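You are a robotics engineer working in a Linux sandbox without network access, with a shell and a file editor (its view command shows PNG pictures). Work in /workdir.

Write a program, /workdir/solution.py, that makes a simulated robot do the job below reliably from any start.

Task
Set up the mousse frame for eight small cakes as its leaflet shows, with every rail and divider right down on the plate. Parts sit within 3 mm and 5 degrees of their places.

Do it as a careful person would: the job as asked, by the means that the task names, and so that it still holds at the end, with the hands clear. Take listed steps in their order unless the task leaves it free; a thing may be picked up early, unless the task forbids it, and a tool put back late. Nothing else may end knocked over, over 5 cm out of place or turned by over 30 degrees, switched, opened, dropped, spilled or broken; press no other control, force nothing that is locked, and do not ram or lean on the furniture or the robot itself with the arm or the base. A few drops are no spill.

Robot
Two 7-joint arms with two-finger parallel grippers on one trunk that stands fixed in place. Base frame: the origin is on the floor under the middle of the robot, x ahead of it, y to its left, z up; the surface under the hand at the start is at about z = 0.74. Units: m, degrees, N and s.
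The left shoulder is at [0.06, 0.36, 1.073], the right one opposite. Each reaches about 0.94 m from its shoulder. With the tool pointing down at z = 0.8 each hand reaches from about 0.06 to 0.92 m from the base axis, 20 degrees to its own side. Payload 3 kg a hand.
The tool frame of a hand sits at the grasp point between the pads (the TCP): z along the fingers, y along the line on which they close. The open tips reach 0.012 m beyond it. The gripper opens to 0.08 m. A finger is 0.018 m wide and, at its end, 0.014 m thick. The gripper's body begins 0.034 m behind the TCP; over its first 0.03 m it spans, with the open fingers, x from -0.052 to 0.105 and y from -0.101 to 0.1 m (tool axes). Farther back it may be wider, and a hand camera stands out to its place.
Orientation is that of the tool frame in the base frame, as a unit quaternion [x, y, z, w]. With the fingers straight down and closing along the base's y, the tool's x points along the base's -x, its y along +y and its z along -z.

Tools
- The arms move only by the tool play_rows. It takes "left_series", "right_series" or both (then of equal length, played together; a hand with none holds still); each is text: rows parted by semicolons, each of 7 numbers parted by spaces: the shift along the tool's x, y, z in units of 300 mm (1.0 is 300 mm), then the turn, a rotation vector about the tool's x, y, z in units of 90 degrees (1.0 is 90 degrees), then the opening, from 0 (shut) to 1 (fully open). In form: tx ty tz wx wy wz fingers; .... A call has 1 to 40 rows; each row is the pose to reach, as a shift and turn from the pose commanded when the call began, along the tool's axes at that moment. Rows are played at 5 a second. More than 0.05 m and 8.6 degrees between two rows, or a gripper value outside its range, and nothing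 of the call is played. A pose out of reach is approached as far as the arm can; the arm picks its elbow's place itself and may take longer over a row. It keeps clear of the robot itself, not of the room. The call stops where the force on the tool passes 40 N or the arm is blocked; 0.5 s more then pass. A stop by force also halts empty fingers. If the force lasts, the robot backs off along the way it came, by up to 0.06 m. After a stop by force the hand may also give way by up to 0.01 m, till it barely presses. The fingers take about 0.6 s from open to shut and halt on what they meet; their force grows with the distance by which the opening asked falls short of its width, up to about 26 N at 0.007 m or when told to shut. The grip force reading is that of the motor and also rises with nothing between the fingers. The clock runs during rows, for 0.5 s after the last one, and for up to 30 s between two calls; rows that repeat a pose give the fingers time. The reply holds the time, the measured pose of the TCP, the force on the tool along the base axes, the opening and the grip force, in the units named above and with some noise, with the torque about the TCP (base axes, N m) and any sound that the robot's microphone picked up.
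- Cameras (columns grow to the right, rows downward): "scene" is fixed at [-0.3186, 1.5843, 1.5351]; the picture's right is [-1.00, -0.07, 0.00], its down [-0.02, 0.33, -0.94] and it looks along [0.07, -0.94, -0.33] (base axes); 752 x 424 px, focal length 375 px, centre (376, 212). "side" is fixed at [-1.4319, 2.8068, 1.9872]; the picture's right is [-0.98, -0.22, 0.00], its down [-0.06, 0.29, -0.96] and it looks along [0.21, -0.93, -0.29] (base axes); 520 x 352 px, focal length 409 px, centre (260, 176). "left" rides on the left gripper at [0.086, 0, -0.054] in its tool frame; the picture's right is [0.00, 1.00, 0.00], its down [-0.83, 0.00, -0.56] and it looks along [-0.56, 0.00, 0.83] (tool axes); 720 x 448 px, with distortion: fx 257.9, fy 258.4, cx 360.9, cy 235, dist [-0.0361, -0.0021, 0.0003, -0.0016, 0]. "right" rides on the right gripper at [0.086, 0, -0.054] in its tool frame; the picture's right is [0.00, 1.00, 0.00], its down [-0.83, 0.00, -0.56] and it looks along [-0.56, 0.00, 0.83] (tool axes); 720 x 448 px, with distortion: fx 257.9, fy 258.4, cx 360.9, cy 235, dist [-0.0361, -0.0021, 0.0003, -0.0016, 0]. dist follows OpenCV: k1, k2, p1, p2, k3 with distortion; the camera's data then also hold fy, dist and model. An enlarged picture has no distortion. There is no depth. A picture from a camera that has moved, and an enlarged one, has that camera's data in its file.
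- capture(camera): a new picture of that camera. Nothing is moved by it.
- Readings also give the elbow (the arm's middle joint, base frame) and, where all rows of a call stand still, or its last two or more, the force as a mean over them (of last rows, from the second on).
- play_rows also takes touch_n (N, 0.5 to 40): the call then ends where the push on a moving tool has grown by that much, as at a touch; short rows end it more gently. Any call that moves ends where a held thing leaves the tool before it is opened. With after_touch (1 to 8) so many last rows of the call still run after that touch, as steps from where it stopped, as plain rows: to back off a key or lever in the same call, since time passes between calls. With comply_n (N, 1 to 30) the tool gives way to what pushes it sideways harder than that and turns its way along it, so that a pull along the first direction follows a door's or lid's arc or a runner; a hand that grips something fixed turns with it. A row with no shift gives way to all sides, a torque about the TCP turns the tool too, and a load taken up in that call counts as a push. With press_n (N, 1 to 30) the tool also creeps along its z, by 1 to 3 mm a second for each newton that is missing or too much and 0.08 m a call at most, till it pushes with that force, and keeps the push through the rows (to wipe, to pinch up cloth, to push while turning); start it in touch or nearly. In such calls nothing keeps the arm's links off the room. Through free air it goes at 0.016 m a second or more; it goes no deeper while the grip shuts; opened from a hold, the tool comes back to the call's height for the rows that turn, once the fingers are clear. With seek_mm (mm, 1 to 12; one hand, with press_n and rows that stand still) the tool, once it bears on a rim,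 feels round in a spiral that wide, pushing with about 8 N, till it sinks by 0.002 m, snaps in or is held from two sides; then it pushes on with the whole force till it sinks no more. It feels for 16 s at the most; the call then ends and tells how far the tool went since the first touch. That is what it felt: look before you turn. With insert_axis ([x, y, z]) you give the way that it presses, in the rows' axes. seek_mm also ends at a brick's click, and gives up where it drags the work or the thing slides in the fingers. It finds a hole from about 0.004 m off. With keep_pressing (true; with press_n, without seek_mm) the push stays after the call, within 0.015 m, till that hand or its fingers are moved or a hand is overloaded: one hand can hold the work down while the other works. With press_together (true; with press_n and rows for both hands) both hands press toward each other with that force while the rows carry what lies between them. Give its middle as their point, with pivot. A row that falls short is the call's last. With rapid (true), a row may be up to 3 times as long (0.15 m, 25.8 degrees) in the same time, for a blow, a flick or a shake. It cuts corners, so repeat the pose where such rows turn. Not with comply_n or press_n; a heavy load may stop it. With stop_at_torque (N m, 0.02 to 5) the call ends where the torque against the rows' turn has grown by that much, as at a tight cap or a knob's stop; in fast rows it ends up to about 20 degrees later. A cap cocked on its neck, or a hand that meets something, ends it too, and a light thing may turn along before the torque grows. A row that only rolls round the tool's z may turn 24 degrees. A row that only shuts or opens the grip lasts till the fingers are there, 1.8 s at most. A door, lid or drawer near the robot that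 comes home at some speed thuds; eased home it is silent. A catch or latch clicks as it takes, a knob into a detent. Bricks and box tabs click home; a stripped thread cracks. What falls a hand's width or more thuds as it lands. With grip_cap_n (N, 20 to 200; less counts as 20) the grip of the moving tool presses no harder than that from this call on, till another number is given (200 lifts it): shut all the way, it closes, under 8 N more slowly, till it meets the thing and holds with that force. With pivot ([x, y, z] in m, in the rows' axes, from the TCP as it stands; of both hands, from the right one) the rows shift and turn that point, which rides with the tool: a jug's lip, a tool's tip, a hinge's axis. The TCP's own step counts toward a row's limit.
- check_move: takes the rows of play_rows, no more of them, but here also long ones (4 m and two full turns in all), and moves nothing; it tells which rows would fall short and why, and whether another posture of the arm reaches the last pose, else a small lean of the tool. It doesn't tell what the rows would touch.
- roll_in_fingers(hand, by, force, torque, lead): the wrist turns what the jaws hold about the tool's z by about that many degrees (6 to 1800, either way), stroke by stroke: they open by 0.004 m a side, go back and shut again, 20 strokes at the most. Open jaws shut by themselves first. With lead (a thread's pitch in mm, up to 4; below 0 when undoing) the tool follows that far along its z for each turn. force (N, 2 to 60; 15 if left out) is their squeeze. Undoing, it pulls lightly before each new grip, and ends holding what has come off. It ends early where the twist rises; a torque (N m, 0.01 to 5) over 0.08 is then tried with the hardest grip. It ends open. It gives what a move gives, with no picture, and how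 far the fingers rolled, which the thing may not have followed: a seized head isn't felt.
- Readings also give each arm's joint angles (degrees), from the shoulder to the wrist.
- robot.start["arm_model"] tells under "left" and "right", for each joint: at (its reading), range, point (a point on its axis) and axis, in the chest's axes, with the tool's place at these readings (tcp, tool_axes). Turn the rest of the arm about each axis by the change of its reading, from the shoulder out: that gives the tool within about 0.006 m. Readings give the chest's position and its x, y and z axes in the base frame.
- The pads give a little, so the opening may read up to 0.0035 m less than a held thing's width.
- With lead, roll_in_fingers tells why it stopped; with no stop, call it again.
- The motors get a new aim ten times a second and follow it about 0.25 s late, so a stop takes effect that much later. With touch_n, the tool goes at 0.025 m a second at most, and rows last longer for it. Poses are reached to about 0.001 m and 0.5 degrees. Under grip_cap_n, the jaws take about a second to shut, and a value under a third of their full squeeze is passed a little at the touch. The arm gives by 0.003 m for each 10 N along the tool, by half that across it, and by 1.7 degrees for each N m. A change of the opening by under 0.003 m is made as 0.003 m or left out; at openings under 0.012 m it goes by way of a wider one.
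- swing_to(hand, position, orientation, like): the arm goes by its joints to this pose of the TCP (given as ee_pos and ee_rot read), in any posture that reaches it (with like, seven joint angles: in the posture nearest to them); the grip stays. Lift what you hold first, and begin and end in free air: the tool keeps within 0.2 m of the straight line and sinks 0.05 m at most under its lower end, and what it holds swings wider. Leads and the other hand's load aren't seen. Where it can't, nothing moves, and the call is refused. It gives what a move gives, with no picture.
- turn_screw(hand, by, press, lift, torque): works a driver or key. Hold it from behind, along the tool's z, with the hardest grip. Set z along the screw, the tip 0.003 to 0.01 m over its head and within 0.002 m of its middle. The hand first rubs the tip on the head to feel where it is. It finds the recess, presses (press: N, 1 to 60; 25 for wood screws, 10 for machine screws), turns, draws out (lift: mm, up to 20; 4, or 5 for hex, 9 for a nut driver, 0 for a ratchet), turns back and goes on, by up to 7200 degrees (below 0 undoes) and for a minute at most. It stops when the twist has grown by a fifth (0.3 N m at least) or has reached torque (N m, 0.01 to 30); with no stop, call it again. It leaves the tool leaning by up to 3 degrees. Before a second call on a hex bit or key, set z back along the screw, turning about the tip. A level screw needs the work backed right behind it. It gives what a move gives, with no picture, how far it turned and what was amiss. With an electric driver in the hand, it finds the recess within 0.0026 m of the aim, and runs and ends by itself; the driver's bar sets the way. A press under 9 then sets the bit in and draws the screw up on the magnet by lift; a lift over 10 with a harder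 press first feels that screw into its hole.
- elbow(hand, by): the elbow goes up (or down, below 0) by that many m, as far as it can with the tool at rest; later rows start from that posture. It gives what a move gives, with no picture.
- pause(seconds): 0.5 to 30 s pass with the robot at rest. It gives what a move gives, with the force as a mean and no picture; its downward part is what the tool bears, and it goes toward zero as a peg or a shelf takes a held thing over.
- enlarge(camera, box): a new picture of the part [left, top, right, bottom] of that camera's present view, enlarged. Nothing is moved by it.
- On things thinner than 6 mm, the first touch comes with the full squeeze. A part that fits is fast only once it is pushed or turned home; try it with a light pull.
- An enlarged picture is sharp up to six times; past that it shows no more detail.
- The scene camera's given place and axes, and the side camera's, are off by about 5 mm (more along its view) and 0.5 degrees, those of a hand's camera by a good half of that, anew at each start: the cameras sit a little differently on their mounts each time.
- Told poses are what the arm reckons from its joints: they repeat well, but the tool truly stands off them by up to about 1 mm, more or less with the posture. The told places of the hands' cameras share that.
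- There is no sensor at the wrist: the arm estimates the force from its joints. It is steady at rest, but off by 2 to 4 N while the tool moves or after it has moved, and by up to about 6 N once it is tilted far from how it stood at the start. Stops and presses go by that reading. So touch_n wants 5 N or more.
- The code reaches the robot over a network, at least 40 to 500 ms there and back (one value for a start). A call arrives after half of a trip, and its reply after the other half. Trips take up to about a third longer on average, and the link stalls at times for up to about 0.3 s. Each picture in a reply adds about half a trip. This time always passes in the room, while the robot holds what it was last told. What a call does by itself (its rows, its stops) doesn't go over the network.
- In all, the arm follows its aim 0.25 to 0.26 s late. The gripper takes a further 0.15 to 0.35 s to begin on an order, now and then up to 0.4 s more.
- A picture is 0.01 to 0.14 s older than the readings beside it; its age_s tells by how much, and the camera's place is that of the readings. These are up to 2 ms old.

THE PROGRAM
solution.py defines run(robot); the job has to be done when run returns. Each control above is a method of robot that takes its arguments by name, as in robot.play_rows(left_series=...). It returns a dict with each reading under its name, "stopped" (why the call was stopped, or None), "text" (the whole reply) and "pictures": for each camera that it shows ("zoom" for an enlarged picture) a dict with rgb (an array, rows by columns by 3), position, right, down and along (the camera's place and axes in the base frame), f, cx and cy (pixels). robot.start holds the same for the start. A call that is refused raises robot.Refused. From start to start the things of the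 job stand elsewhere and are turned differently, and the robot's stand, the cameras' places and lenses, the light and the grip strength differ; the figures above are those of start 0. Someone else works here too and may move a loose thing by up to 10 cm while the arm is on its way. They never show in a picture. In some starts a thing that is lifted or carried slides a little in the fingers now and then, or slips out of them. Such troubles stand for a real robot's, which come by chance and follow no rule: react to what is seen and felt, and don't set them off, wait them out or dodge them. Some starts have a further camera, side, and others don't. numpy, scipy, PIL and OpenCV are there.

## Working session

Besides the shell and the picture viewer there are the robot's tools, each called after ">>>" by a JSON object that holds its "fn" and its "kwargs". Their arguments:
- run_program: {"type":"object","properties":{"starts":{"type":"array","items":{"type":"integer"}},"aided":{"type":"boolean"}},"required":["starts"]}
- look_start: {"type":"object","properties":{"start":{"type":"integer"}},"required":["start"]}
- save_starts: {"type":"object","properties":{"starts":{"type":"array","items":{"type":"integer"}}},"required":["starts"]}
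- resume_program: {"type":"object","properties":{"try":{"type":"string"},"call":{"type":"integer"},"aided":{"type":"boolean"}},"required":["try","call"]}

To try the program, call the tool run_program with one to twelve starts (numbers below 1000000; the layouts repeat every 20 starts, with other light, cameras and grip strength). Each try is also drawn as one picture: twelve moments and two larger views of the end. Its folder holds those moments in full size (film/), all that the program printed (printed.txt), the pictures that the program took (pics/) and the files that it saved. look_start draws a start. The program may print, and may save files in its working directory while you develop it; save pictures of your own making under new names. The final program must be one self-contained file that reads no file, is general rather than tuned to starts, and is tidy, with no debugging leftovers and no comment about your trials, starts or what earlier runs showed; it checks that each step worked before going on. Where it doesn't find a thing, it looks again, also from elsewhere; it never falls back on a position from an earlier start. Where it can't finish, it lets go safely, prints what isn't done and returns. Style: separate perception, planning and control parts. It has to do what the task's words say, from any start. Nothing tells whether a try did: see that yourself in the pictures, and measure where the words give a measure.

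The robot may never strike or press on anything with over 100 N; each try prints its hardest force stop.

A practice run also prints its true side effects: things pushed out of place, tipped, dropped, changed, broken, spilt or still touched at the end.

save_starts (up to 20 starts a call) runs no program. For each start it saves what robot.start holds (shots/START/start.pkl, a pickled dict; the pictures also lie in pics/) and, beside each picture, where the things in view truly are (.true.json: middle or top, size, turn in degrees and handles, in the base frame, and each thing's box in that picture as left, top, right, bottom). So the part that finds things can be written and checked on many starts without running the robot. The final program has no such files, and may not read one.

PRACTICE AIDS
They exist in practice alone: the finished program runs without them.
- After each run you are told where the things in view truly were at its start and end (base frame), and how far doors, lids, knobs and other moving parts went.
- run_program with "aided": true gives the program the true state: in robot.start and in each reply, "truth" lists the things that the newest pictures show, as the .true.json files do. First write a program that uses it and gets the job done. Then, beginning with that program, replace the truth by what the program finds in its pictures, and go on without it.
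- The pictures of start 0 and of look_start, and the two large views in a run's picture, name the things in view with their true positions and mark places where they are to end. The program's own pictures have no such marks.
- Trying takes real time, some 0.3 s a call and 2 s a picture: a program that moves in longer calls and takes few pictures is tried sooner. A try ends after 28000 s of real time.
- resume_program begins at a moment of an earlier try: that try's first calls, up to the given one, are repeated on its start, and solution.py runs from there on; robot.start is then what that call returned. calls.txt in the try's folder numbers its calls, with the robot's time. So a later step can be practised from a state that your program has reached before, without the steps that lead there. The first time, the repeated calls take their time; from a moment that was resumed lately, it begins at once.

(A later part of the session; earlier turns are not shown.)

>>> {"fn": "run_program", "kwargs": {"starts": [100,111,112,113,114,117,119,127,129,136]}}

```text
start 100: the program ran to its end; ended at 274 s after 212 calls; force stops 0; side effects: none; picture: runs/022_start100/film.png
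truly, at the start (base frame, m): mousse frame plate middle [0.575, 0.051, 0.754], turned -155.0 degrees; long silver rail middle [0.535, 0.354, 0.766], turned -9.0 degrees; long silver rail middle [0.529, 0.319, 0.766], turned -9.0 degrees; long silver rail middle [0.524, 0.283, 0.766], turned -9.0 degrees; teal divider middle [0.638, -0.156, 0.766], turned 16.0 degrees; teal divider middle [0.648, -0.191, 0.766], turned 16.0 degrees; teal divider middle [0.658, -0.225, 0.766], turned 16.0 degrees; teal divider middle [0.668, -0.26, 0.766], turned 16.0 degrees; teal divider middle [0.678, -0.294, 0.766], turned 16.0 degrees; long drying rack middle [0.529, 0.319, 0.749], turned -99.0 degrees; short drying rack middle [0.658, -0.225, 0.749], turned -74.0 degrees; frame leaflet middle [0.86, 0.136, 0.873], turned -85.0 degrees; blue bridge bar middle [0.575, -0.48, 0.744], turned -90.0 degrees; strainer disc middle [0.46, -0.5, 0.752], turned -90.0 degrees; red knob middle [0.64, -0.5, 0.754], turned 90.0 degrees
truly, at the end (base frame, m): mousse frame plate middle [0.575, 0.051, 0.754], turned -155.0 degrees; long silver rail middle [0.553, 0.098, 0.769], turned 25.0 degrees; long silver rail middle [0.598, 0.004, 0.769], turned 25.0 degrees; long silver rail middle [0.576, 0.051, 0.769], turned 25.0 degrees; teal divider middle [0.576, 0.051, 0.769], turned -64.0 degrees; teal divider middle [0.619, 0.071, 0.769], turned -65.0 degrees; teal divider middle [0.532, 0.03, 0.769], turned -64.0 degrees; teal divider middle [0.662, 0.092, 0.769], turned -64.0 degrees; teal divider middle [0.488, 0.01, 0.769], turned -64.0 degrees; strainer disc middle [0.46, -0.5, 0.752], turned -90.0 degrees; long drying rack middle [0.529, 0.319, 0.749], turned -99.0 degrees; blue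 bridge bar middle [0.575, -0.48, 0.744], turned -90.0 degrees; red knob middle [0.64, -0.5, 0.754], turned 90.0 degrees; glaze depositor middle [0.505, -0.69, 0.842], turned -90.0 degrees; short drying rack middle [0.659, -0.228, 0.749], turned -74.0 degrees
The frame is set up.

start 111: the program ran to its end; ended at 310 s after 230 calls; force stops 0; side effects: none; picture: runs/022_start111/film.png
truly, at the start (base frame, m): mousse frame plate middle [0.493, 0.064, 0.754], turned -15.0 degrees; long silver rail middle [0.52, 0.345, 0.766], turned 1.0 degrees; long silver rail middle [0.521, 0.309, 0.766], turned 1.0 degrees; long silver rail middle [0.522, 0.273, 0.766], turned 1.0 degrees; teal divider middle [0.571, -0.115, 0.766], turned -35.0 degrees; teal divider middle [0.55, -0.145, 0.766], turned -35.0 degrees; teal divider middle [0.53, -0.174, 0.766], turned -35.0 degrees; teal divider middle [0.509, -0.204, 0.766], turned -35.0 degrees; teal divider middle [0.489, -0.234, 0.766], turned -35.0 degrees; short drying rack middle [0.53, -0.174, 0.749], turned -125.0 degrees; long drying rack middle [0.521, 0.309, 0.749], turned -89.0 degrees; blue bridge bar middle [0.525, -0.48, 0.744], turned -90.0 degrees; red knob middle [0.59, -0.5, 0.754], turned 90.0 degrees; strainer disc middle [0.41, -0.5, 0.752], turned -90.0 degrees; frame leaflet middle [0.82, -0.025, 0.873], turned -93.0 degrees
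truly, at the end (base frame, m): mousse frame plate middle [0.493, 0.064, 0.754], turned -15.0 degrees; long silver rail middle [0.507, 0.114, 0.769], turned -15.0 degrees; long silver rail middle [0.48, 0.014, 0.769], turned -15.0 degrees; long silver rail middle [0.493, 0.064, 0.769], turned -15.0 degrees; teal divider middle [0.493, 0.064, 0.769], turned 75.0 degrees; teal divider middle [0.447, 0.076, 0.769], turned 75.0 degrees; teal divider middle [0.54, 0.051, 0.769], turned 75.0 degrees; teal divider middle [0.401, 0.089, 0.769], turned 75.0 degrees; teal divider middle [0.586, 0.039, 0.769], turned 75.0 degrees; blue bridge bar middle [0.525, -0.48, 0.744], turned -90.0 degrees; strainer disc middle [0.41, -0.5, 0.752], turned -90.0 degrees; long drying rack middle [0.521, 0.309, 0.749], turned -89.0 degrees; red knob middle [0.59, -0.5, 0.754], turned 90.0 degrees; glaze depositor middle [0.455, -0.69, 0.842], turned -90.0 degrees; short drying rack middle [0.53, -0.174, 0.749], turned -125.0 degrees
outer rail: the rail slipped out of the fingers
The frame is set up.

start 112: the program ran to its end; ended at 333 s after 258 calls; force stops 0; side effects: none; picture: runs/022_start112/film.png
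truly, at the start (base frame, m): mousse frame plate middle [0.584, 0.058, 0.754], turned 51.0 degrees; long silver rail middle [0.494, 0.356, 0.766], turned 30.0 degrees; long silver rail middle [0.512, 0.325, 0.766], turned 30.0 degrees; long silver rail middle [0.529, 0.294, 0.766], turned 30.0 degrees; teal divider middle [0.657, -0.14, 0.766], turned -6.0 degrees; teal divider middle [0.654, -0.176, 0.766], turned -6.0 degrees; teal divider middle [0.65, -0.211, 0.766], turned -6.0 degrees; teal divider middle [0.647, -0.247, 0.766], turned -6.0 degrees; teal divider middle [0.643, -0.283, 0.766], turned -6.0 degrees; short drying rack middle [0.65, -0.211, 0.749], turned -96.0 degrees; frame leaflet middle [0.881, 0.155, 0.873], turned -87.0 degrees; strainer disc middle [0.46, -0.5, 0.752], turned -90.0 degrees; blue bridge bar middle [0.575, -0.48, 0.744], turned -90.0 degrees; long drying rack middle [0.512, 0.325, 0.749], turned -60.0 degrees; red knob middle [0.64, -0.5, 0.754], turned 90.0 degrees
truly, at the end (base frame, m): mousse frame plate middle [0.584, 0.058, 0.754], turned 51.0 degrees; long silver rail middle [0.544, 0.091, 0.769], turned 51.0 degrees; long silver rail middle [0.625, 0.026, 0.769], turned 51.0 degrees; long silver rail middle [0.584, 0.058, 0.769], turned 51.0 degrees; teal divider middle [0.584, 0.058, 0.769], turned -39.0 degrees; teal divider middle [0.614, 0.096, 0.769], turned -39.0 degrees; teal divider middle [0.554, 0.021, 0.769], turned -39.0 degrees; teal divider middle [0.644, 0.133, 0.769], turned -39.0 degrees; teal divider middle [0.524, -0.016, 0.769], turned -39.0 degrees; long drying rack middle [0.512, 0.325, 0.749], turned -60.0 degrees; strainer disc middle [0.46, -0.5, 0.752], turned -90.0 degrees; blue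 bridge bar middle [0.575, -0.48, 0.744], turned -90.0 degrees; red knob middle [0.64, -0.5, 0.754], turned 90.0 degrees; glaze depositor middle [0.505, -0.69, 0.842], turned -90.0 degrees; short drying rack middle [0.651, -0.208, 0.749], turned -96.0 degrees
outer divider: the divider slipped out of the fingers
The frame is set up.

start 113: the program ran to its end; ended at 293 s after 209 calls; force stops 0; side effects: none; picture: runs/022_start113/film.png
truly, at the start (base frame, m): mousse frame plate middle [0.461, -0.038, 0.754], turned -41.0 degrees; long silver rail middle [0.519, 0.275, 0.766], turned 20.0 degrees; long silver rail middle [0.532, 0.241, 0.766], turned 20.0 degrees; long silver rail middle [0.544, 0.207, 0.766], turned 20.0 degrees; teal divider middle [0.466, -0.23, 0.766], turned 9.0 degrees; teal divider middle [0.471, -0.265, 0.766], turned 9.0 degrees; teal divider middle [0.477, -0.301, 0.766], turned 9.0 degrees; teal divider middle [0.483, -0.336, 0.766], turned 9.0 degrees; teal divider middle [0.488, -0.372, 0.766], turned 9.0 degrees; short drying rack middle [0.477, -0.301, 0.749], turned -81.0 degrees; long drying rack middle [0.532, 0.241, 0.749], turned -70.0 degrees; blue bridge bar middle [0.525, -0.58, 0.744], turned -90.0 degrees; strainer disc middle [0.41, -0.6, 0.752], turned -90.0 degrees; red knob middle [0.59, -0.6, 0.754], turned 90.0 degrees; frame leaflet middle [0.776, 0.064, 0.873], turned -90.0 degrees
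truly, at the end (base frame, m): mousse frame plate middle [0.461, -0.038, 0.754], turned -41.0 degrees; long silver rail middle [0.495, 0.0, 0.769], turned -41.0 degrees; long silver rail middle [0.427, -0.078, 0.769], turned -41.0 degrees; long silver rail middle [0.461, -0.039, 0.769], turned -41.0 degrees; teal divider middle [0.461, -0.038, 0.769], turned 49.0 degrees; teal divider middle [0.425, -0.007, 0.769], turned 48.0 degrees; teal divider middle [0.497, -0.071, 0.769], turned 48.0 degrees; teal divider middle [0.389, 0.025, 0.769], turned 48.0 degrees; teal divider middle [0.533, -0.102, 0.769], turned 48.0 degrees; short drying rack middle [0.477, -0.301, 0.749], turned -81.0 degrees; long drying rack middle [0.531, 0.242, 0.749], turned -70.0 degrees; blue bridge bar middle [0.525, -0.58, 0.744], turned -90.0 degrees; strainer disc middle [0.41, -0.6, 0.752], turned -90.0 degrees; red knob middle [0.59, -0.6, 0.754], turned 90.0 degrees
The frame is set up.

start 114: the program ran to its end; ended at 320 s after 212 calls; force stops 0; side effects: none; picture: runs/022_start114/film.png
truly, at the start (base frame, m): mousse frame plate middle [0.484, 0.022, 0.754], turned 176.0 degrees; long silver rail middle [0.548, 0.269, 0.766], turned 9.0 degrees; long silver rail middle [0.554, 0.233, 0.766], turned 9.0 degrees; long silver rail middle [0.559, 0.198, 0.766], turned 9.0 degrees; teal divider middle [0.534, -0.205, 0.766], turned -2.0 degrees; teal divider middle [0.532, -0.241, 0.766], turned -2.0 degrees; teal divider middle [0.531, -0.277, 0.766], turned -2.0 degrees; teal divider middle [0.529, -0.313, 0.766], turned -2.0 degrees; teal divider middle [0.528, -0.349, 0.766], turned -2.0 degrees; short drying rack middle [0.531, -0.277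, 0.749], turned -92.0 degrees; long drying rack middle [0.554, 0.233, 0.749], turned -81.0 degrees; blue bridge bar middle [0.525, -0.53, 0.744], turned -90.0 degrees; red knob middle [0.59, -0.55, 0.754], turned 90.0 degrees; strainer disc middle [0.41, -0.55, 0.752], turned -90.0 degrees; frame leaflet middle [0.837, -0.012, 0.873], turned -90.0 degrees
truly, at the end (base frame, m): mousse frame plate middle [0.484, 0.022, 0.754], turned 176.0 degrees; long silver rail middle [0.488, 0.074, 0.769], turned -4.0 degrees; long silver rail middle [0.48, -0.03, 0.769], turned -4.0 degrees; long silver rail middle [0.484, 0.022, 0.769], turned -4.0 degrees; teal divider middle [0.484, 0.022, 0.769], turned 86.0 degrees; teal divider middle [0.436, 0.026, 0.769], turned 86.0 degrees; teal divider middle [0.532, 0.019, 0.769], turned 86.0 degrees; teal divider middle [0.388, 0.029, 0.769], turned 86.0 degrees; teal divider middle [0.58, 0.015, 0.769], turned 86.0 degrees; short drying rack middle [0.531, -0.277, 0.749], turned -92.0 degrees; blue bridge bar middle [0.525, -0.53, 0.744], turned -90.0 degrees; strainer disc middle [0.41, -0.55, 0.752], turned -90.0 degrees; red knob middle [0.59, -0.55, 0.754], turned 90.0 degrees; long drying rack middle [0.553, 0.233, 0.749], turned -82.0 degrees; glaze depositor middle [0.455, -0.74, 0.842], turned -90.0 degrees
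The frame is set up.

start 117: the program ran to its end; ended at 273 s after 210 calls; force stops 0; side effects: none; picture: runs/022_start117/film.png
truly, at the start (base frame, m): mousse frame plate middle [0.558, 0.021, 0.754], turned -180.0 degrees; long silver rail middle [0.6, 0.244, 0.766], turned -30.0 degrees; long silver rail middle [0.582, 0.213, 0.766], turned -30.0 degrees; long silver rail middle [0.564, 0.182, 0.766], turned -30.0 degrees; teal divider middle [0.48, -0.175, 0.766], turned -24.0 degrees; teal divider middle [0.465, -0.208, 0.766], turned -24.0 degrees; teal divider middle [0.45, -0.241, 0.766], turned -24.0 degrees; teal divider middle [0.435, -0.274, 0.766], turned -24.0 degrees; teal divider middle [0.42, -0.306, 0.766], turned -24.0 degrees; long drying rack middle [0.582, 0.213, 0.749], turned -120.0 degrees; short drying rack middle [0.45, -0.241, 0.749], turned -114.0 degrees; strainer disc middle [0.46, -0.55, 0.752], turned -90.0 degrees; blue bridge bar middle [0.575, -0.53, 0.744], turned -90.0 degrees; frame leaflet middle [0.877, 0.106, 0.873], turned -80.0 degrees; red knob middle [0.64, -0.55, 0.754], turned 90.0 degrees
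truly, at the end (base frame, m): mousse frame plate middle [0.558, 0.021, 0.754], turned -180.0 degrees; long silver rail middle [0.558, 0.073, 0.769], turned 0.0 degrees; long silver rail middle [0.559, -0.031, 0.769], turned 0.0 degrees; long silver rail middle [0.558, 0.021, 0.769], turned 0.0 degrees; teal divider middle [0.559, 0.021, 0.769], turned 90.0 degrees; teal divider middle [0.607, 0.021, 0.769], turned 90.0 degrees; teal divider middle [0.511, 0.02, 0.769], turned 91.0 degrees; teal divider middle [0.655, 0.021, 0.769], turned 90.0 degrees; teal divider middle [0.462, 0.02, 0.769], turned 90.0 degrees; short drying rack middle [0.448, -0.245, 0.749], turned -115.0 degrees; strainer disc middle [0.46, -0.55, 0.752], turned -90.0 degrees; blue bridge bar middle [0.575, -0.53, 0.744], turned -90.0 degrees; red knob middle [0.64, -0.55, 0.754], turned 90.0 degrees; long drying rack middle [0.582, 0.213, 0.749], turned -120.0 degrees; glaze depositor middle [0.505, -0.74, 0.842], turned -90.0 degrees
The frame is set up.

start 119: the program ran to its end; ended at 381 s after 250 calls; force stops 0; side effects: none; picture: runs/022_start119/film.png
truly, at the start (base frame, m): mousse frame plate middle [0.595, 0.009, 0.754], turned 24.0 degrees; long silver rail middle [0.503, 0.274, 0.766], turned 26.0 degrees; long silver rail middle [0.519, 0.241, 0.766], turned 26.0 degrees; long silver rail middle [0.535, 0.209, 0.766], turned 26.0 degrees; teal divider middle [0.776, -0.095, 0.766], turned 10.0 degrees; teal divider middle [0.783, -0.13, 0.766], turned 10.0 degrees; teal divider middle [0.789, -0.166, 0.766], turned 10.0 degrees; teal divider middle [0.796, -0.201, 0.766], turned 10.0 degrees; teal divider middle [0.802, -0.236, 0.766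], turned 10.0 degrees; long drying rack middle [0.519, 0.241, 0.749], turned -64.0 degrees; short drying rack middle [0.789, -0.166, 0.749], turned -80.0 degrees
truly, at the end (base frame, m): mousse frame plate middle [0.595, 0.01, 0.754], turned 24.0 degrees; long silver rail middle [0.574, 0.057, 0.769], turned 24.0 degrees; long silver rail middle [0.616, -0.038, 0.769], turned 24.0 degrees; long silver rail middle [0.595, 0.01, 0.769], turned 24.0 degrees; teal divider middle [0.595, 0.01, 0.769], turned 114.0 degrees; teal divider middle [0.551, -0.01, 0.769], turned 114.0 degrees; teal divider middle [0.64, 0.029, 0.769], turned 114.0 degrees; teal divider middle [0.508, -0.029, 0.769], turned 114.0 degrees; teal divider middle [0.683, 0.048, 0.769], turned -66.0 degrees; long drying rack middle [0.519, 0.242, 0.749], turned -64.0 degrees
outer divider: the divider slipped out of the fingers
The frame is set up.

start 127: the program ran to its end; ended at 308 s after 218 calls; force stops 0; side effects: none; picture: runs/022_start127/film.png
truly, at the start (base frame, m): mousse frame plate middle [0.504, 0.056, 0.754], turned -24.0 degrees; long silver rail middle [0.607, 0.314, 0.766], turned 6.0 degrees; long silver rail middle [0.61, 0.279, 0.766], turned 6.0 degrees; long silver rail middle [0.614, 0.243, 0.766], turned 6.0 degrees; teal divider middle [0.498, -0.159, 0.766], turned 1.0 degrees; teal divider middle [0.498, -0.195, 0.766], turned 1.0 degrees; teal divider middle [0.499, -0.231, 0.766], turned 1.0 degrees; teal divider middle [0.499, -0.267, 0.766], turned 1.0 degrees; teal divider middle [0.5, -0.303, 0.766], turned 1.0 degrees; long drying rack middle [0.61, 0.279, 0.749], turned -84.0 degrees; frame leaflet middle [0.801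, -0.02, 0.873], turned -82.0 degrees; short drying rack middle [0.499, -0.231, 0.749], turned -89.0 degrees; blue bridge bar middle [0.575, -0.48, 0.744], turned -90.0 degrees; red knob middle [0.64, -0.5, 0.754], turned 90.0 degrees; strainer disc middle [0.46, -0.5, 0.752], turned -90.0 degrees
truly, at the end (base frame, m): mousse frame plate middle [0.504, 0.056, 0.754], turned -24.0 degrees; long silver rail middle [0.525, 0.103, 0.769], turned -24.0 degrees; long silver rail middle [0.483, 0.008, 0.769], turned -24.0 degrees; long silver rail middle [0.504, 0.056, 0.769], turned -24.0 degrees; teal divider middle [0.504, 0.056, 0.769], turned 66.0 degrees; teal divider middle [0.461, 0.075, 0.769], turned 67.0 degrees; teal divider middle [0.548, 0.037, 0.769], turned 66.0 degrees; teal divider middle [0.417, 0.095, 0.769], turned 66.0 degrees; teal divider middle [0.592, 0.017, 0.769], turned 66.0 degrees; strainer disc middle [0.46, -0.5, 0.752], turned -90.0 degrees; blue bridge bar middle [0.575, -0.48, 0.744], turned -90.0 degrees; short drying rack middle [0.499, -0.23, 0.749], turned -89.0 degrees; red knob middle [0.64, -0.5, 0.754], turned 90.0 degrees; long drying rack middle [0.61, 0.279, 0.749], turned -84.0 degrees; glaze depositor middle [0.505, -0.69, 0.842], turned -90.0 degrees
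inner divider: the divider slipped out of the fingers
The frame is set up.

start 129: the program ran to its end; ended at 357 s after 254 calls; force stops 0; side effects: none; picture: runs/022_start129/film.png
truly, at the start (base frame, m): mousse frame plate middle [0.474, 0.097, 0.754], turned -99.0 degrees; long silver rail middle [0.44, 0.419, 0.766], turned 16.0 degrees; long silver rail middle [0.45, 0.384, 0.766], turned 16.0 degrees; long silver rail middle [0.46, 0.35, 0.766], turned 16.0 degrees; teal divider middle [0.445, -0.138, 0.766], turned 9.0 degrees; teal divider middle [0.451, -0.173, 0.766], turned 9.0 degrees; teal divider middle [0.456, -0.209, 0.766], turned 9.0 degrees; teal divider middle [0.461, -0.244, 0.766], turned 9.0 degrees; teal divider middle [0.467, -0.28, 0.766], turned 9.0 degrees; short drying rack middle [0.456, -0.209, 0.749], turned -81.0 degrees; long drying rack middle [0.45, 0.384, 0.749], turned -74.0 degrees; blue bridge bar middle [0.475, -0.43, 0.744], turned -90.0 degrees; red knob middle [0.54, -0.45, 0.754], turned 90.0 degrees; frame leaflet middle [0.789, -0.002, 0.873], turned -98.0 degrees; strainer disc middle [0.36, -0.45, 0.752], turned -90.0 degrees
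truly, at the end (base frame, m): mousse frame plate middle [0.474, 0.097, 0.754], turned -99.0 degrees; long silver rail middle [0.423, 0.105, 0.769], turned -99.0 degrees; long silver rail middle [0.525, 0.089, 0.769], turned -99.0 degrees; long silver rail middle [0.474, 0.097, 0.769], turned -99.0 degrees; teal divider middle [0.474, 0.097, 0.769], turned -9.0 degrees; teal divider middle [0.481, 0.145, 0.769], turned -9.0 degrees; teal divider middle [0.466, 0.05, 0.769], turned -9.0 degrees; teal divider middle [0.489, 0.192, 0.769], turned -9.0 degrees; teal divider middle [0.459, 0.002, 0.769], turned -9.0 degrees; long drying rack middle [0.45, 0.384, 0.749], turned -74.0 degrees; blue bridge bar middle [0.475, -0.43, 0.744], turned -90.0 degrees; red knob middle [0.54, -0.45, 0.754], turned 90.0 degrees; strainer disc middle [0.36, -0.45, 0.752], turned -90.0 degrees; glaze depositor middle [0.405, -0.64, 0.842], turned -90.0 degrees; short drying rack middle [0.456, -0.209, 0.749], turned -81.0 degrees
middle divider: the divider slipped out of the fingers
inner divider: the divider slipped out of the fingers
The frame is set up.

start 136: the program ran to its end; ended at 471 s after 504 calls; force stops 0; side effects: none; picture: runs/022_start136/film.png
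truly, at the start (base frame, m): mousse frame plate middle [0.433, 0.012, 0.754], turned 39.0 degrees; long silver rail middle [0.506, 0.313, 0.766], turned -18.0 degrees; long silver rail middle [0.494, 0.279, 0.766], turned -18.0 degrees; long silver rail middle [0.483, 0.244, 0.766], turned -18.0 degrees; teal divider middle [0.415, -0.214, 0.766], turned -33.0 degrees; teal divider middle [0.395, -0.244, 0.766], turned -33.0 degrees; teal divider middle [0.376, -0.274, 0.766], turned -33.0 degrees; teal divider middle [0.356, -0.304, 0.766], turned -33.0 degrees; teal divider middle [0.336, -0.334, 0.766], turned -33.0 degrees; short drying rack middle [0.376, -0.274, 0.749], turned -123.0 degrees; blue bridge bar middle [0.475, -0.53, 0.744], turned -90.0 degrees; frame leaflet middle [0.764, 0.119, 0.873], turned -99.0 degrees; red knob middle [0.54, -0.55, 0.754], turned 90.0 degrees; strainer disc middle [0.36, -0.55, 0.752], turned -90.0 degrees; long drying rack middle [0.494, 0.279, 0.749], turned -108.0 degrees; glaze depositor middle [0.405, -0.74, 0.842], turned -90.0 degrees
truly, at the end (base frame, m): mousse frame plate middle [0.433, 0.012, 0.754], turned 39.0 degrees; long silver rail middle [0.401, 0.053, 0.769], turned 39.0 degrees; long silver rail middle [0.466, -0.028, 0.769], turned 39.0 degrees; long silver rail middle [0.433, 0.012, 0.769], turned 39.0 degrees; teal divider middle [0.433, 0.012, 0.769], turned -51.0 degrees; teal divider middle [0.47, 0.043, 0.769], turned -51.0 degrees; teal divider middle [0.396, -0.018, 0.769], turned -51.0 degrees; teal divider middle [0.508, 0.072, 0.769], turned -51.0 degrees; teal divider middle [0.304, -0.401, 0.742], turned -41.0 degrees; long drying rack middle [0.494, 0.279, 0.749], turned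 -108.0 degrees; blue bridge bar middle [0.475, -0.53, 0.744], turned -90.0 degrees; short drying rack middle [0.376, -0.274, 0.749], turned -123.0 degrees; red knob middle [0.54, -0.55, 0.754], turned 90.0 degrees; strainer disc middle [0.36, -0.55, 0.752], turned -90.0 degrees; glaze depositor middle [0.405, -0.74, 0.842], turned -90.0 degrees
outer divider: the divider slipped out of the fingers
outer divider: the left arm was stopped on its way
outer divider: the divider slipped out of the fingers
Not done, because a divider that got away can't be found. Left undone: outer divider.
```

```bash
cd /workdir; ls; ls runs | tail -15; cat runs/022_start136/printed.txt; wc -l runs/022_start136/calls.txt; ls runs/022_start136/pics | wc -l
```

```text
dev
pics
runs
shots
solution.py
start0
020_start56
021_start57
021_start58
021_start59
021_start60
022_start100
022_start111
022_start112
022_start113
022_start114
022_start117
022_start119
022_start127
022_start129
022_start136
outer divider: the divider slipped out of the fingers
outer divider: the left arm was stopped on its way
outer divider: the divider slipped out of the fingers
Not done, because a divider that got away can't be found. Left undone: outer divider.
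504 runs/022_start136/calls.txt
136
```

```bash
cd /workdir/dev; cat src/7_lookout.py; cat src/8_job.py
```

```text
# ----------------------------------------------------------------------------
# Looking about with the hands' cameras
# ----------------------------------------------------------------------------

class Lookout:
    """Takes the cameras to where they see what is wanted, and updates the scene."""

    def __init__(self, hands, scene):
        self.hands, self.scene = hands, scene

    def look(self, arm, around=None):
        picture = arm.picture(around)
        return View(picture, arm.camera, [*self.hands.left.boxes, *self.hands.right.boxes])

    def go_to_one_of(self, arm, poses):
        return any(self.hands.travel(arm, pose, OPEN, room=0.025) for pose in poses)

    def views_of(self, arm, target, stations):
        """A view from each station: aim to the side, heading, elevation and distance."""
        for aside, heading, elevation, distance in stations:
            poses = [viewpoint(arm.camera, target + Y * aside, heading * share, elevation - lower,
                               distance + farther)
                     for share, lower, farther in ((1, 0, 0), (0.7, 10, 0.02), (0.4, 20, 0.06))]
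            if self.go_to_one_of(arm, poses):
                yield self.look(arm)

    def views_round(self, arm, target, distance, heading=0):
        """Views of a place from both sides and from above; the last comes first."""
        heading -= 12 * arm.sign
        stations = [(0, heading + 48, 58, distance), (0, heading - 48, 58, distance),
                    (0, heading, 82, distance)]
        return list(self.views_of(arm, target, stations))[::-1]

    def overviews(self, arm):
        """Views over the table, beginning on the arm's own side."""
        for x, y in ((0.5, 0.2), (0.42, 0.0), (0.64, 0.16), (0.42, 0.36), (0.6, -0.1)):
            target = np.array([x, y * arm.sign, self.scene.table])
            yield from self.views_of(arm, target, [(0, 0, 86, 0.39)])

    def seek(self, arm, stand):
        """Looks over the table, with any empty hand, until the plate or a rack is found."""
        for seeker in (arm, self.hands.other(arm)):
            for view in () if self.scene.held_by(seeker) else self.overviews(seeker):
                if self.scene.update_stand(stand, [view]):
                    return
        raise Unfinished(f"the {'plate' if stand is self.scene.plate else 'rack'} can't be found")

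    def calibrate(self, arm, views):
        """Views the plate from several sides to learn how the camera sits on the hand."""
        scene, sign = self.scene, arm.sign
        stations = [(0.1 * sign, 0, 84, 0.24), (0, -70 * sign, 62, 0.21),
                    (-0.1 * sign, 0, 84, 0.24), (0, 45 * sign, 62, 0.21), (0, 0, 48, 0.21)]
        for _ in range(3):
            views = [*views, *self.views_of(arm, scene.plate.pose[:3, 3], stations)]
            sightings = [(view, scene.find_stand(scene.plate, [view], tilt=1)) for view in views]
            sightings = [sighting for sighting in sightings if sighting[1] is not None]
            if len(sightings) >= 4:
                pose, disagreement = calibrate(*zip(*sightings))
                if disagreement < 5:
                    scene.plate.put(None, pose)
                    scene.table = pose[2, 3]
                    return
                arm.camera.correction = np.eye(4)
            self.seek(arm, scene.plate)
            views = []
        raise Unfinished(f"the {arm.side} camera's views of the plate don't agree")

    def survey(self):
        """Finds the plate, the racks and the leaflets, and calibrates both cameras."""
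        scene, left, right = self.scene, self.hands.left, self.hands.right
        views = {arm: first(1, self.overviews(arm)) for arm in (left, right)}
        if not any(scene.update_stand(scene.plate, seen) for seen in views.values()):
            self.seek(left, scene.plate)
        scene.update_leaflets(views[left] + views[right])
        for arm, kind in ((right, DIVIDER), (left, RAIL)):
            if not scene.update_stand(scene.racks[kind], views[arm]):
                self.seek(arm, scene.racks[kind])
        for arm, kind in ((right, DIVIDER), (left, RAIL)):
            self.calibrate(arm, views[arm])
            scene.update_stand(scene.racks[kind], views[arm])

    def views_of_seat(self, arm, seat):
        """The working hand's view and an enlarged one from the side, tied by the plate."""
        scene, watcher = self.scene, self.hands.other(arm)
        for _ in range(3):
            plate = scene.plate.pose
            poses = watch_points(watcher.camera, watcher.sign, plate @ seat.local, plate)
            there = any(norm(pose[:3, 3] - watcher.pose[:3, 3]) < 0.015 for pose in poses)
            if not (there or self.go_to_one_of(watcher, poses)):
                raise Setback("there is no free place to watch from")
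            own = self.look(arm)
            if not scene.update_plate([own]):
                break
            if alike(scene.plate.pose, plate, 0.02):
                space = list(itertools.product((-0.135, 0.135), (-0.08, 0.08), (0, 0.12)))
                side = self.look(watcher, carried(scene.plate.pose, np.array(space)))
                scene.tie(side)
                return [own, side]
        if not scene.update_plate([self.look(watcher)]):
            self.seek(watcher, scene.plate)
        raise Setback("the plate was not where it had been")

    def confirm(self, arm, part):
        """From just over a part, makes sure that it is still there."""
        scene, rack, before = self.scene, part.holder, part.pose
        views = [self.look(arm)]
        if rack is None:
            if not scene.is_there(part, views):
                part.lose()
                raise Setback(f"the {part.kind.name} was not where it had been")
            return
        if not scene.update_stand(rack, views):
            self.seek(arm, rack)
        elif alike(part.pose, before, 12 * MM):
            scene.update_part(part, views, spread_of(2, 1, 0.3, 1, 0.1, 0.4))
            return
        raise Setback("the rack was not where it had been")

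    def find_again(self, part):
        """Looks from three sides for a loose part: round its last place, then everywhere."""
        last = np.append(part.pose[:2, 3], self.scene.table + 0.02)
        near_arm, far_arm = self.hands.arms_for(part)
        rounds = [(near_arm, last + [0, y, 0], distance, heading) for y, distance, heading
                  in ((0, 0.22, 0), (0, 0.3, 15), (0.12, 0.3, 0), (-0.12, 0.3, 15))]
        rounds += [(far_arm, last + [x, 0, 0], 0.24, -15) for x in (-0.1, 0.1)]
        spots = [np.array([x, y, last[2]])
                 for x in (0.38, 0.56) for y in (-0.36, -0.12, 0.12, 0.36)]
        rounds += [(self.hands.left if spot[1] > 0 else self.hands.right, spot, 0.26, 0)
                   for spot in sorted(spots, key=lambda spot: norm(spot - last))]
        for arm, centre, distance, heading in rounds:
            views = self.views_round(arm, centre, distance, heading)
            if len(views) >= 2:
                self.scene.take_stock(views)
                if self.scene.update_loose(part, views, centre, distance):
                    return
        raise Unfinished(f"a {part.kind.name} that got away can't be found")


# ----------------------------------------------------------------------------
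# The job
# ----------------------------------------------------------------------------

STEPS_PER_SEAT = 24


class Job:
    """Fills the seats one by one, always taking the step that the scene calls for."""

    def __init__(self, robot):
        self.scene = Scene()
        self.hands = Hands(robot, self.scene)
        self.lookout = Lookout(self.hands, self.scene)
        self.setbacks = (Setback, robot.Refused)
        self.filled = {}
        self.pressed = set()
        self.steps = collections.Counter()
        self.attempts = []

    def pose_of(self, seat):
        return self.scene.plate.pose @ seat.local

    def open_seats(self):
        return [seat for seat in seats_in_order(self.scene) if seat not in self.filled]

    def pick_up(self, part, seat):
        """Tries the possible grips on a part. Tells whether one was in reach."""
        hands = self.hands
        for grips in grip_choices(part, seat, self.scene):
            options = [(2 * order + awkwardness(grip, part, arm.sign), arm, grip)
                       for order, arm in enumerate(hands.arms_for(part)) for grip in grips]
            for _, arm, grip in sorted(options, key=lambda option: option[0])[:20]:
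                on_part = inv(part.pose) @ grip.pose
                if hands.travel(arm, grip.pose @ shift(z=-0.05), max(grip.opening, SLIT)):
                    self.lookout.confirm(arm, part)
                    if not arm.shortfall(grip.pose):
                        hands.close_on(arm, part, grip._replace(pose=part.pose @ on_part))
                        self.pressed.discard(part)
                        return True
        return False

    def hand_over(self, part):
        """Passes a part that isn't held upright to the other hand, which takes its top edge."""
        hands, giver = self.hands, part.holder
        taker = hands.other(giver)
        hands.park(taker)
        if not any(hands.travel(giver, pose, room=0.04)
                   for pose in handover_poses(part, self.scene)):
            return False
        if not hands.travel(taker, taking_grip(part, taker.sign).pose @ shift(z=-0.1), OPEN):
            return False
        if not self.scene.update_held(part, [self.lookout.look(arm) for arm in (taker, giver)]):
            hands.move(giver, giver.aim)
            return False
        grip = taking_grip(part, taker.sign)
        if taker.shortfall(grip.pose @ shift(z=-0.04), grip.pose):
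            return False
        hands.take_over(taker, part, grip)
        return True

    def insert(self, part, seat):
        """Sets a held part into a seat, aiming a little to either side if it catches."""
        hands, arm, entry = self.hands, part.holder, ENTRY[part.kind]
        asides = [aside * MM for aside in (0, 0.8, -0.8, 1.6, -1.6)]
        for _ in range(8):
            if not asides or not hands.carry(part, self.pose_of(seat), entry):
                break
            if not self.scene.update_held(part, self.lookout.views_of_seat(arm, seat)):
                hands.move(arm, arm.aim)
            elif is_over(part, self.pose_of(seat)):
                place = self.pose_of(seat) @ shift(x=asides.pop(0))
                if hands.let_down(part, place, entry):
                    self.make_sure(arm, part, seat)
                    return True
        return False

    def make_sure(self, arm, part, seat):
        """Checks that a part is right down in its seat, and presses it if it isn't."""
        for presses_left in (2, 1, 0):
            views = self.lookout.views_of_seat(arm, seat)
            if not self.scene.update_set(part, views, self.pose_of(seat)):
                break
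            if is_seated(part, self.pose_of(seat)):
                part.put(self.scene.plate, part.pose)
                self.filled[seat] = part
                return
            if not (presses_left and seating(part, self.pose_of(seat))[1]):
                break
            self.pressed.add(part)
            arm = self.hands.press(part, self.pose_of(seat))
        part.lose()
        raise Setback(f"the {seat.name} isn't down in its place")

    def set_down(self, part, seat):
        """Takes a held part on to its seat; failing that, puts it down to be gripped anew."""
        self.hands.lift(part)
        if not is_held_upright(part):
            done = is_held_square(part) and self.hand_over(part)
        else:
            done = part.kind is seat.kind and self.insert(part, seat) or self.hands.put_back(part)
        if not (done or self.hands.put_on_table(part)):
            raise Setback(f"there is no place to put the {part.kind.name}")

    def recover(self, part, seat):
        """Deals with a loose part, by other means if it stays put. Tells whether it could."""
        self.lookout.find_again(part)
        in_its_slots = part.kind is seat.kind and seating(part, self.pose_of(seat))[1]
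        if in_its_slots and part not in self.pressed:
            self.pressed.add(part)
            self.make_sure(self.hands.press(part, self.pose_of(seat)), part, seat)
            return True
        remedies = {"grip": lambda: self.pick_up(part, seat),
                    "drag": lambda: self.hands.drag(part),
                    "make room": lambda: self.make_room(part)}
        tried_here = [name for name, pose in self.attempts if alike(pose, part.pose)]
        for name in sorted(remedies, key=lambda name: tried_here.count(name) // 2):
            self.attempts.append((name, part.pose))
            if remedies[name]():
                return True
        return False

    def make_room(self, loose):
        """Undoes the last step, to free a part that fell into the frame. Tells whether it could."""
        for seat in seats_to_clear(loose, self.filled):
            part = self.filled[seat]
            try:
                if self.pick_up(part, seat):
                    return self.hands.put_back(part) or self.hands.put_on_table(part)
            finally:
                if part.holder is not self.scene.plate:
                    del self.filled[seat]
        return False

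    def advance(self, seat):
        """One step towards filling a seat: a held part comes first, then a loose one."""
        scene, held = self.scene, self.hands.held_part()
        if held is not None:
            self.set_down(held, seat)
        elif not any(self.recover(part, seat) for part in scene.held_by(None)):
            if any(is_in_the_way(part, seat.kind, self.pose_of(seat))
                   for part in scene.held_by(None)):
                raise Setback("a part that can't be moved lies in the way")
            racked = sorted(scene.held_by(scene.racks[seat.kind]),
                            key=lambda part: norm(part.pose[:3, 3] - scene.plate.pose[:3, 3]))
            if not any(self.pick_up(part, seat) for part in racked):
                raise Setback(f"no {seat.kind.name} can be gripped")

    def fill(self):
        """Works at the first open seat, step by step, until none is left."""
        while self.open_seats():
            seat = self.open_seats()[0]
            self.steps[seat] += 1
            if self.steps[seat] > STEPS_PER_SEAT:
                raise Unfinished(f"the {seat.name} couldn't be set")
            try:
                self.advance(seat)
            except self.setbacks as setback:
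                print(f"{seat.name}: {setback}")

    def inspect(self):
        """Looks the whole frame over, and presses any part that isn't seen right down."""
        scene = self.scene
        arm = self.hands.left if scene.plate.pose[1, 3] > 0.05 else self.hands.right
        views = self.lookout.views_round(arm, scene.plate.pose[:3, 3] + Z * 0.02, 0.22)
        if not scene.update_plate(views):
            self.lookout.seek(arm, scene.plate)
            raise Setback("the plate was not where it had been")
        doubtful = [seat for seat, part in self.filled.items()
                    if not (scene.update_set(part, views, self.pose_of(seat))
                            and is_seated(part, self.pose_of(seat)))]
        for seat in doubtful:
            self.hands.press(self.filled[seat], self.pose_of(seat))
        if doubtful:
            raise Setback(f"the {doubtful[0].name} isn't seen right down on the plate")

    def persist(self, step, tries=3):
        """Repeats a step until it goes through without a setback."""
        for _ in range(tries):
            try:
                return step()
            except self.setbacks as setback:
                reason = str(setback)
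                print(f"{step.__name__}: {reason}")
        raise Unfinished(reason)

    def work(self):
        self.persist(self.lookout.survey)
        self.fill()
        self.persist(self.inspect)

    def leave(self):
        """Puts down whatever is held and takes both hands clear of the work."""
        hands, part = self.hands, self.hands.held_part()
        if part is not None and not (is_held_upright(part) and hands.put_back(part)):
            hands.put_on_table(part)
        hands.park(hands.left)
        hands.park(hands.right)


def run(robot):
    job = Job(robot)
    try:
        job.work()
        print("The frame is set up.")
    except Unfinished as reason:
        missing = ", ".join(seat.name for seat in SEATS if seat not in job.filled)
        print(f"Not done, because {reason}. Left undone: {missing or 'the last check'}.")
    finally:
        with contextlib.suppress(Unfinished):
            job.persist(job.leave)
```

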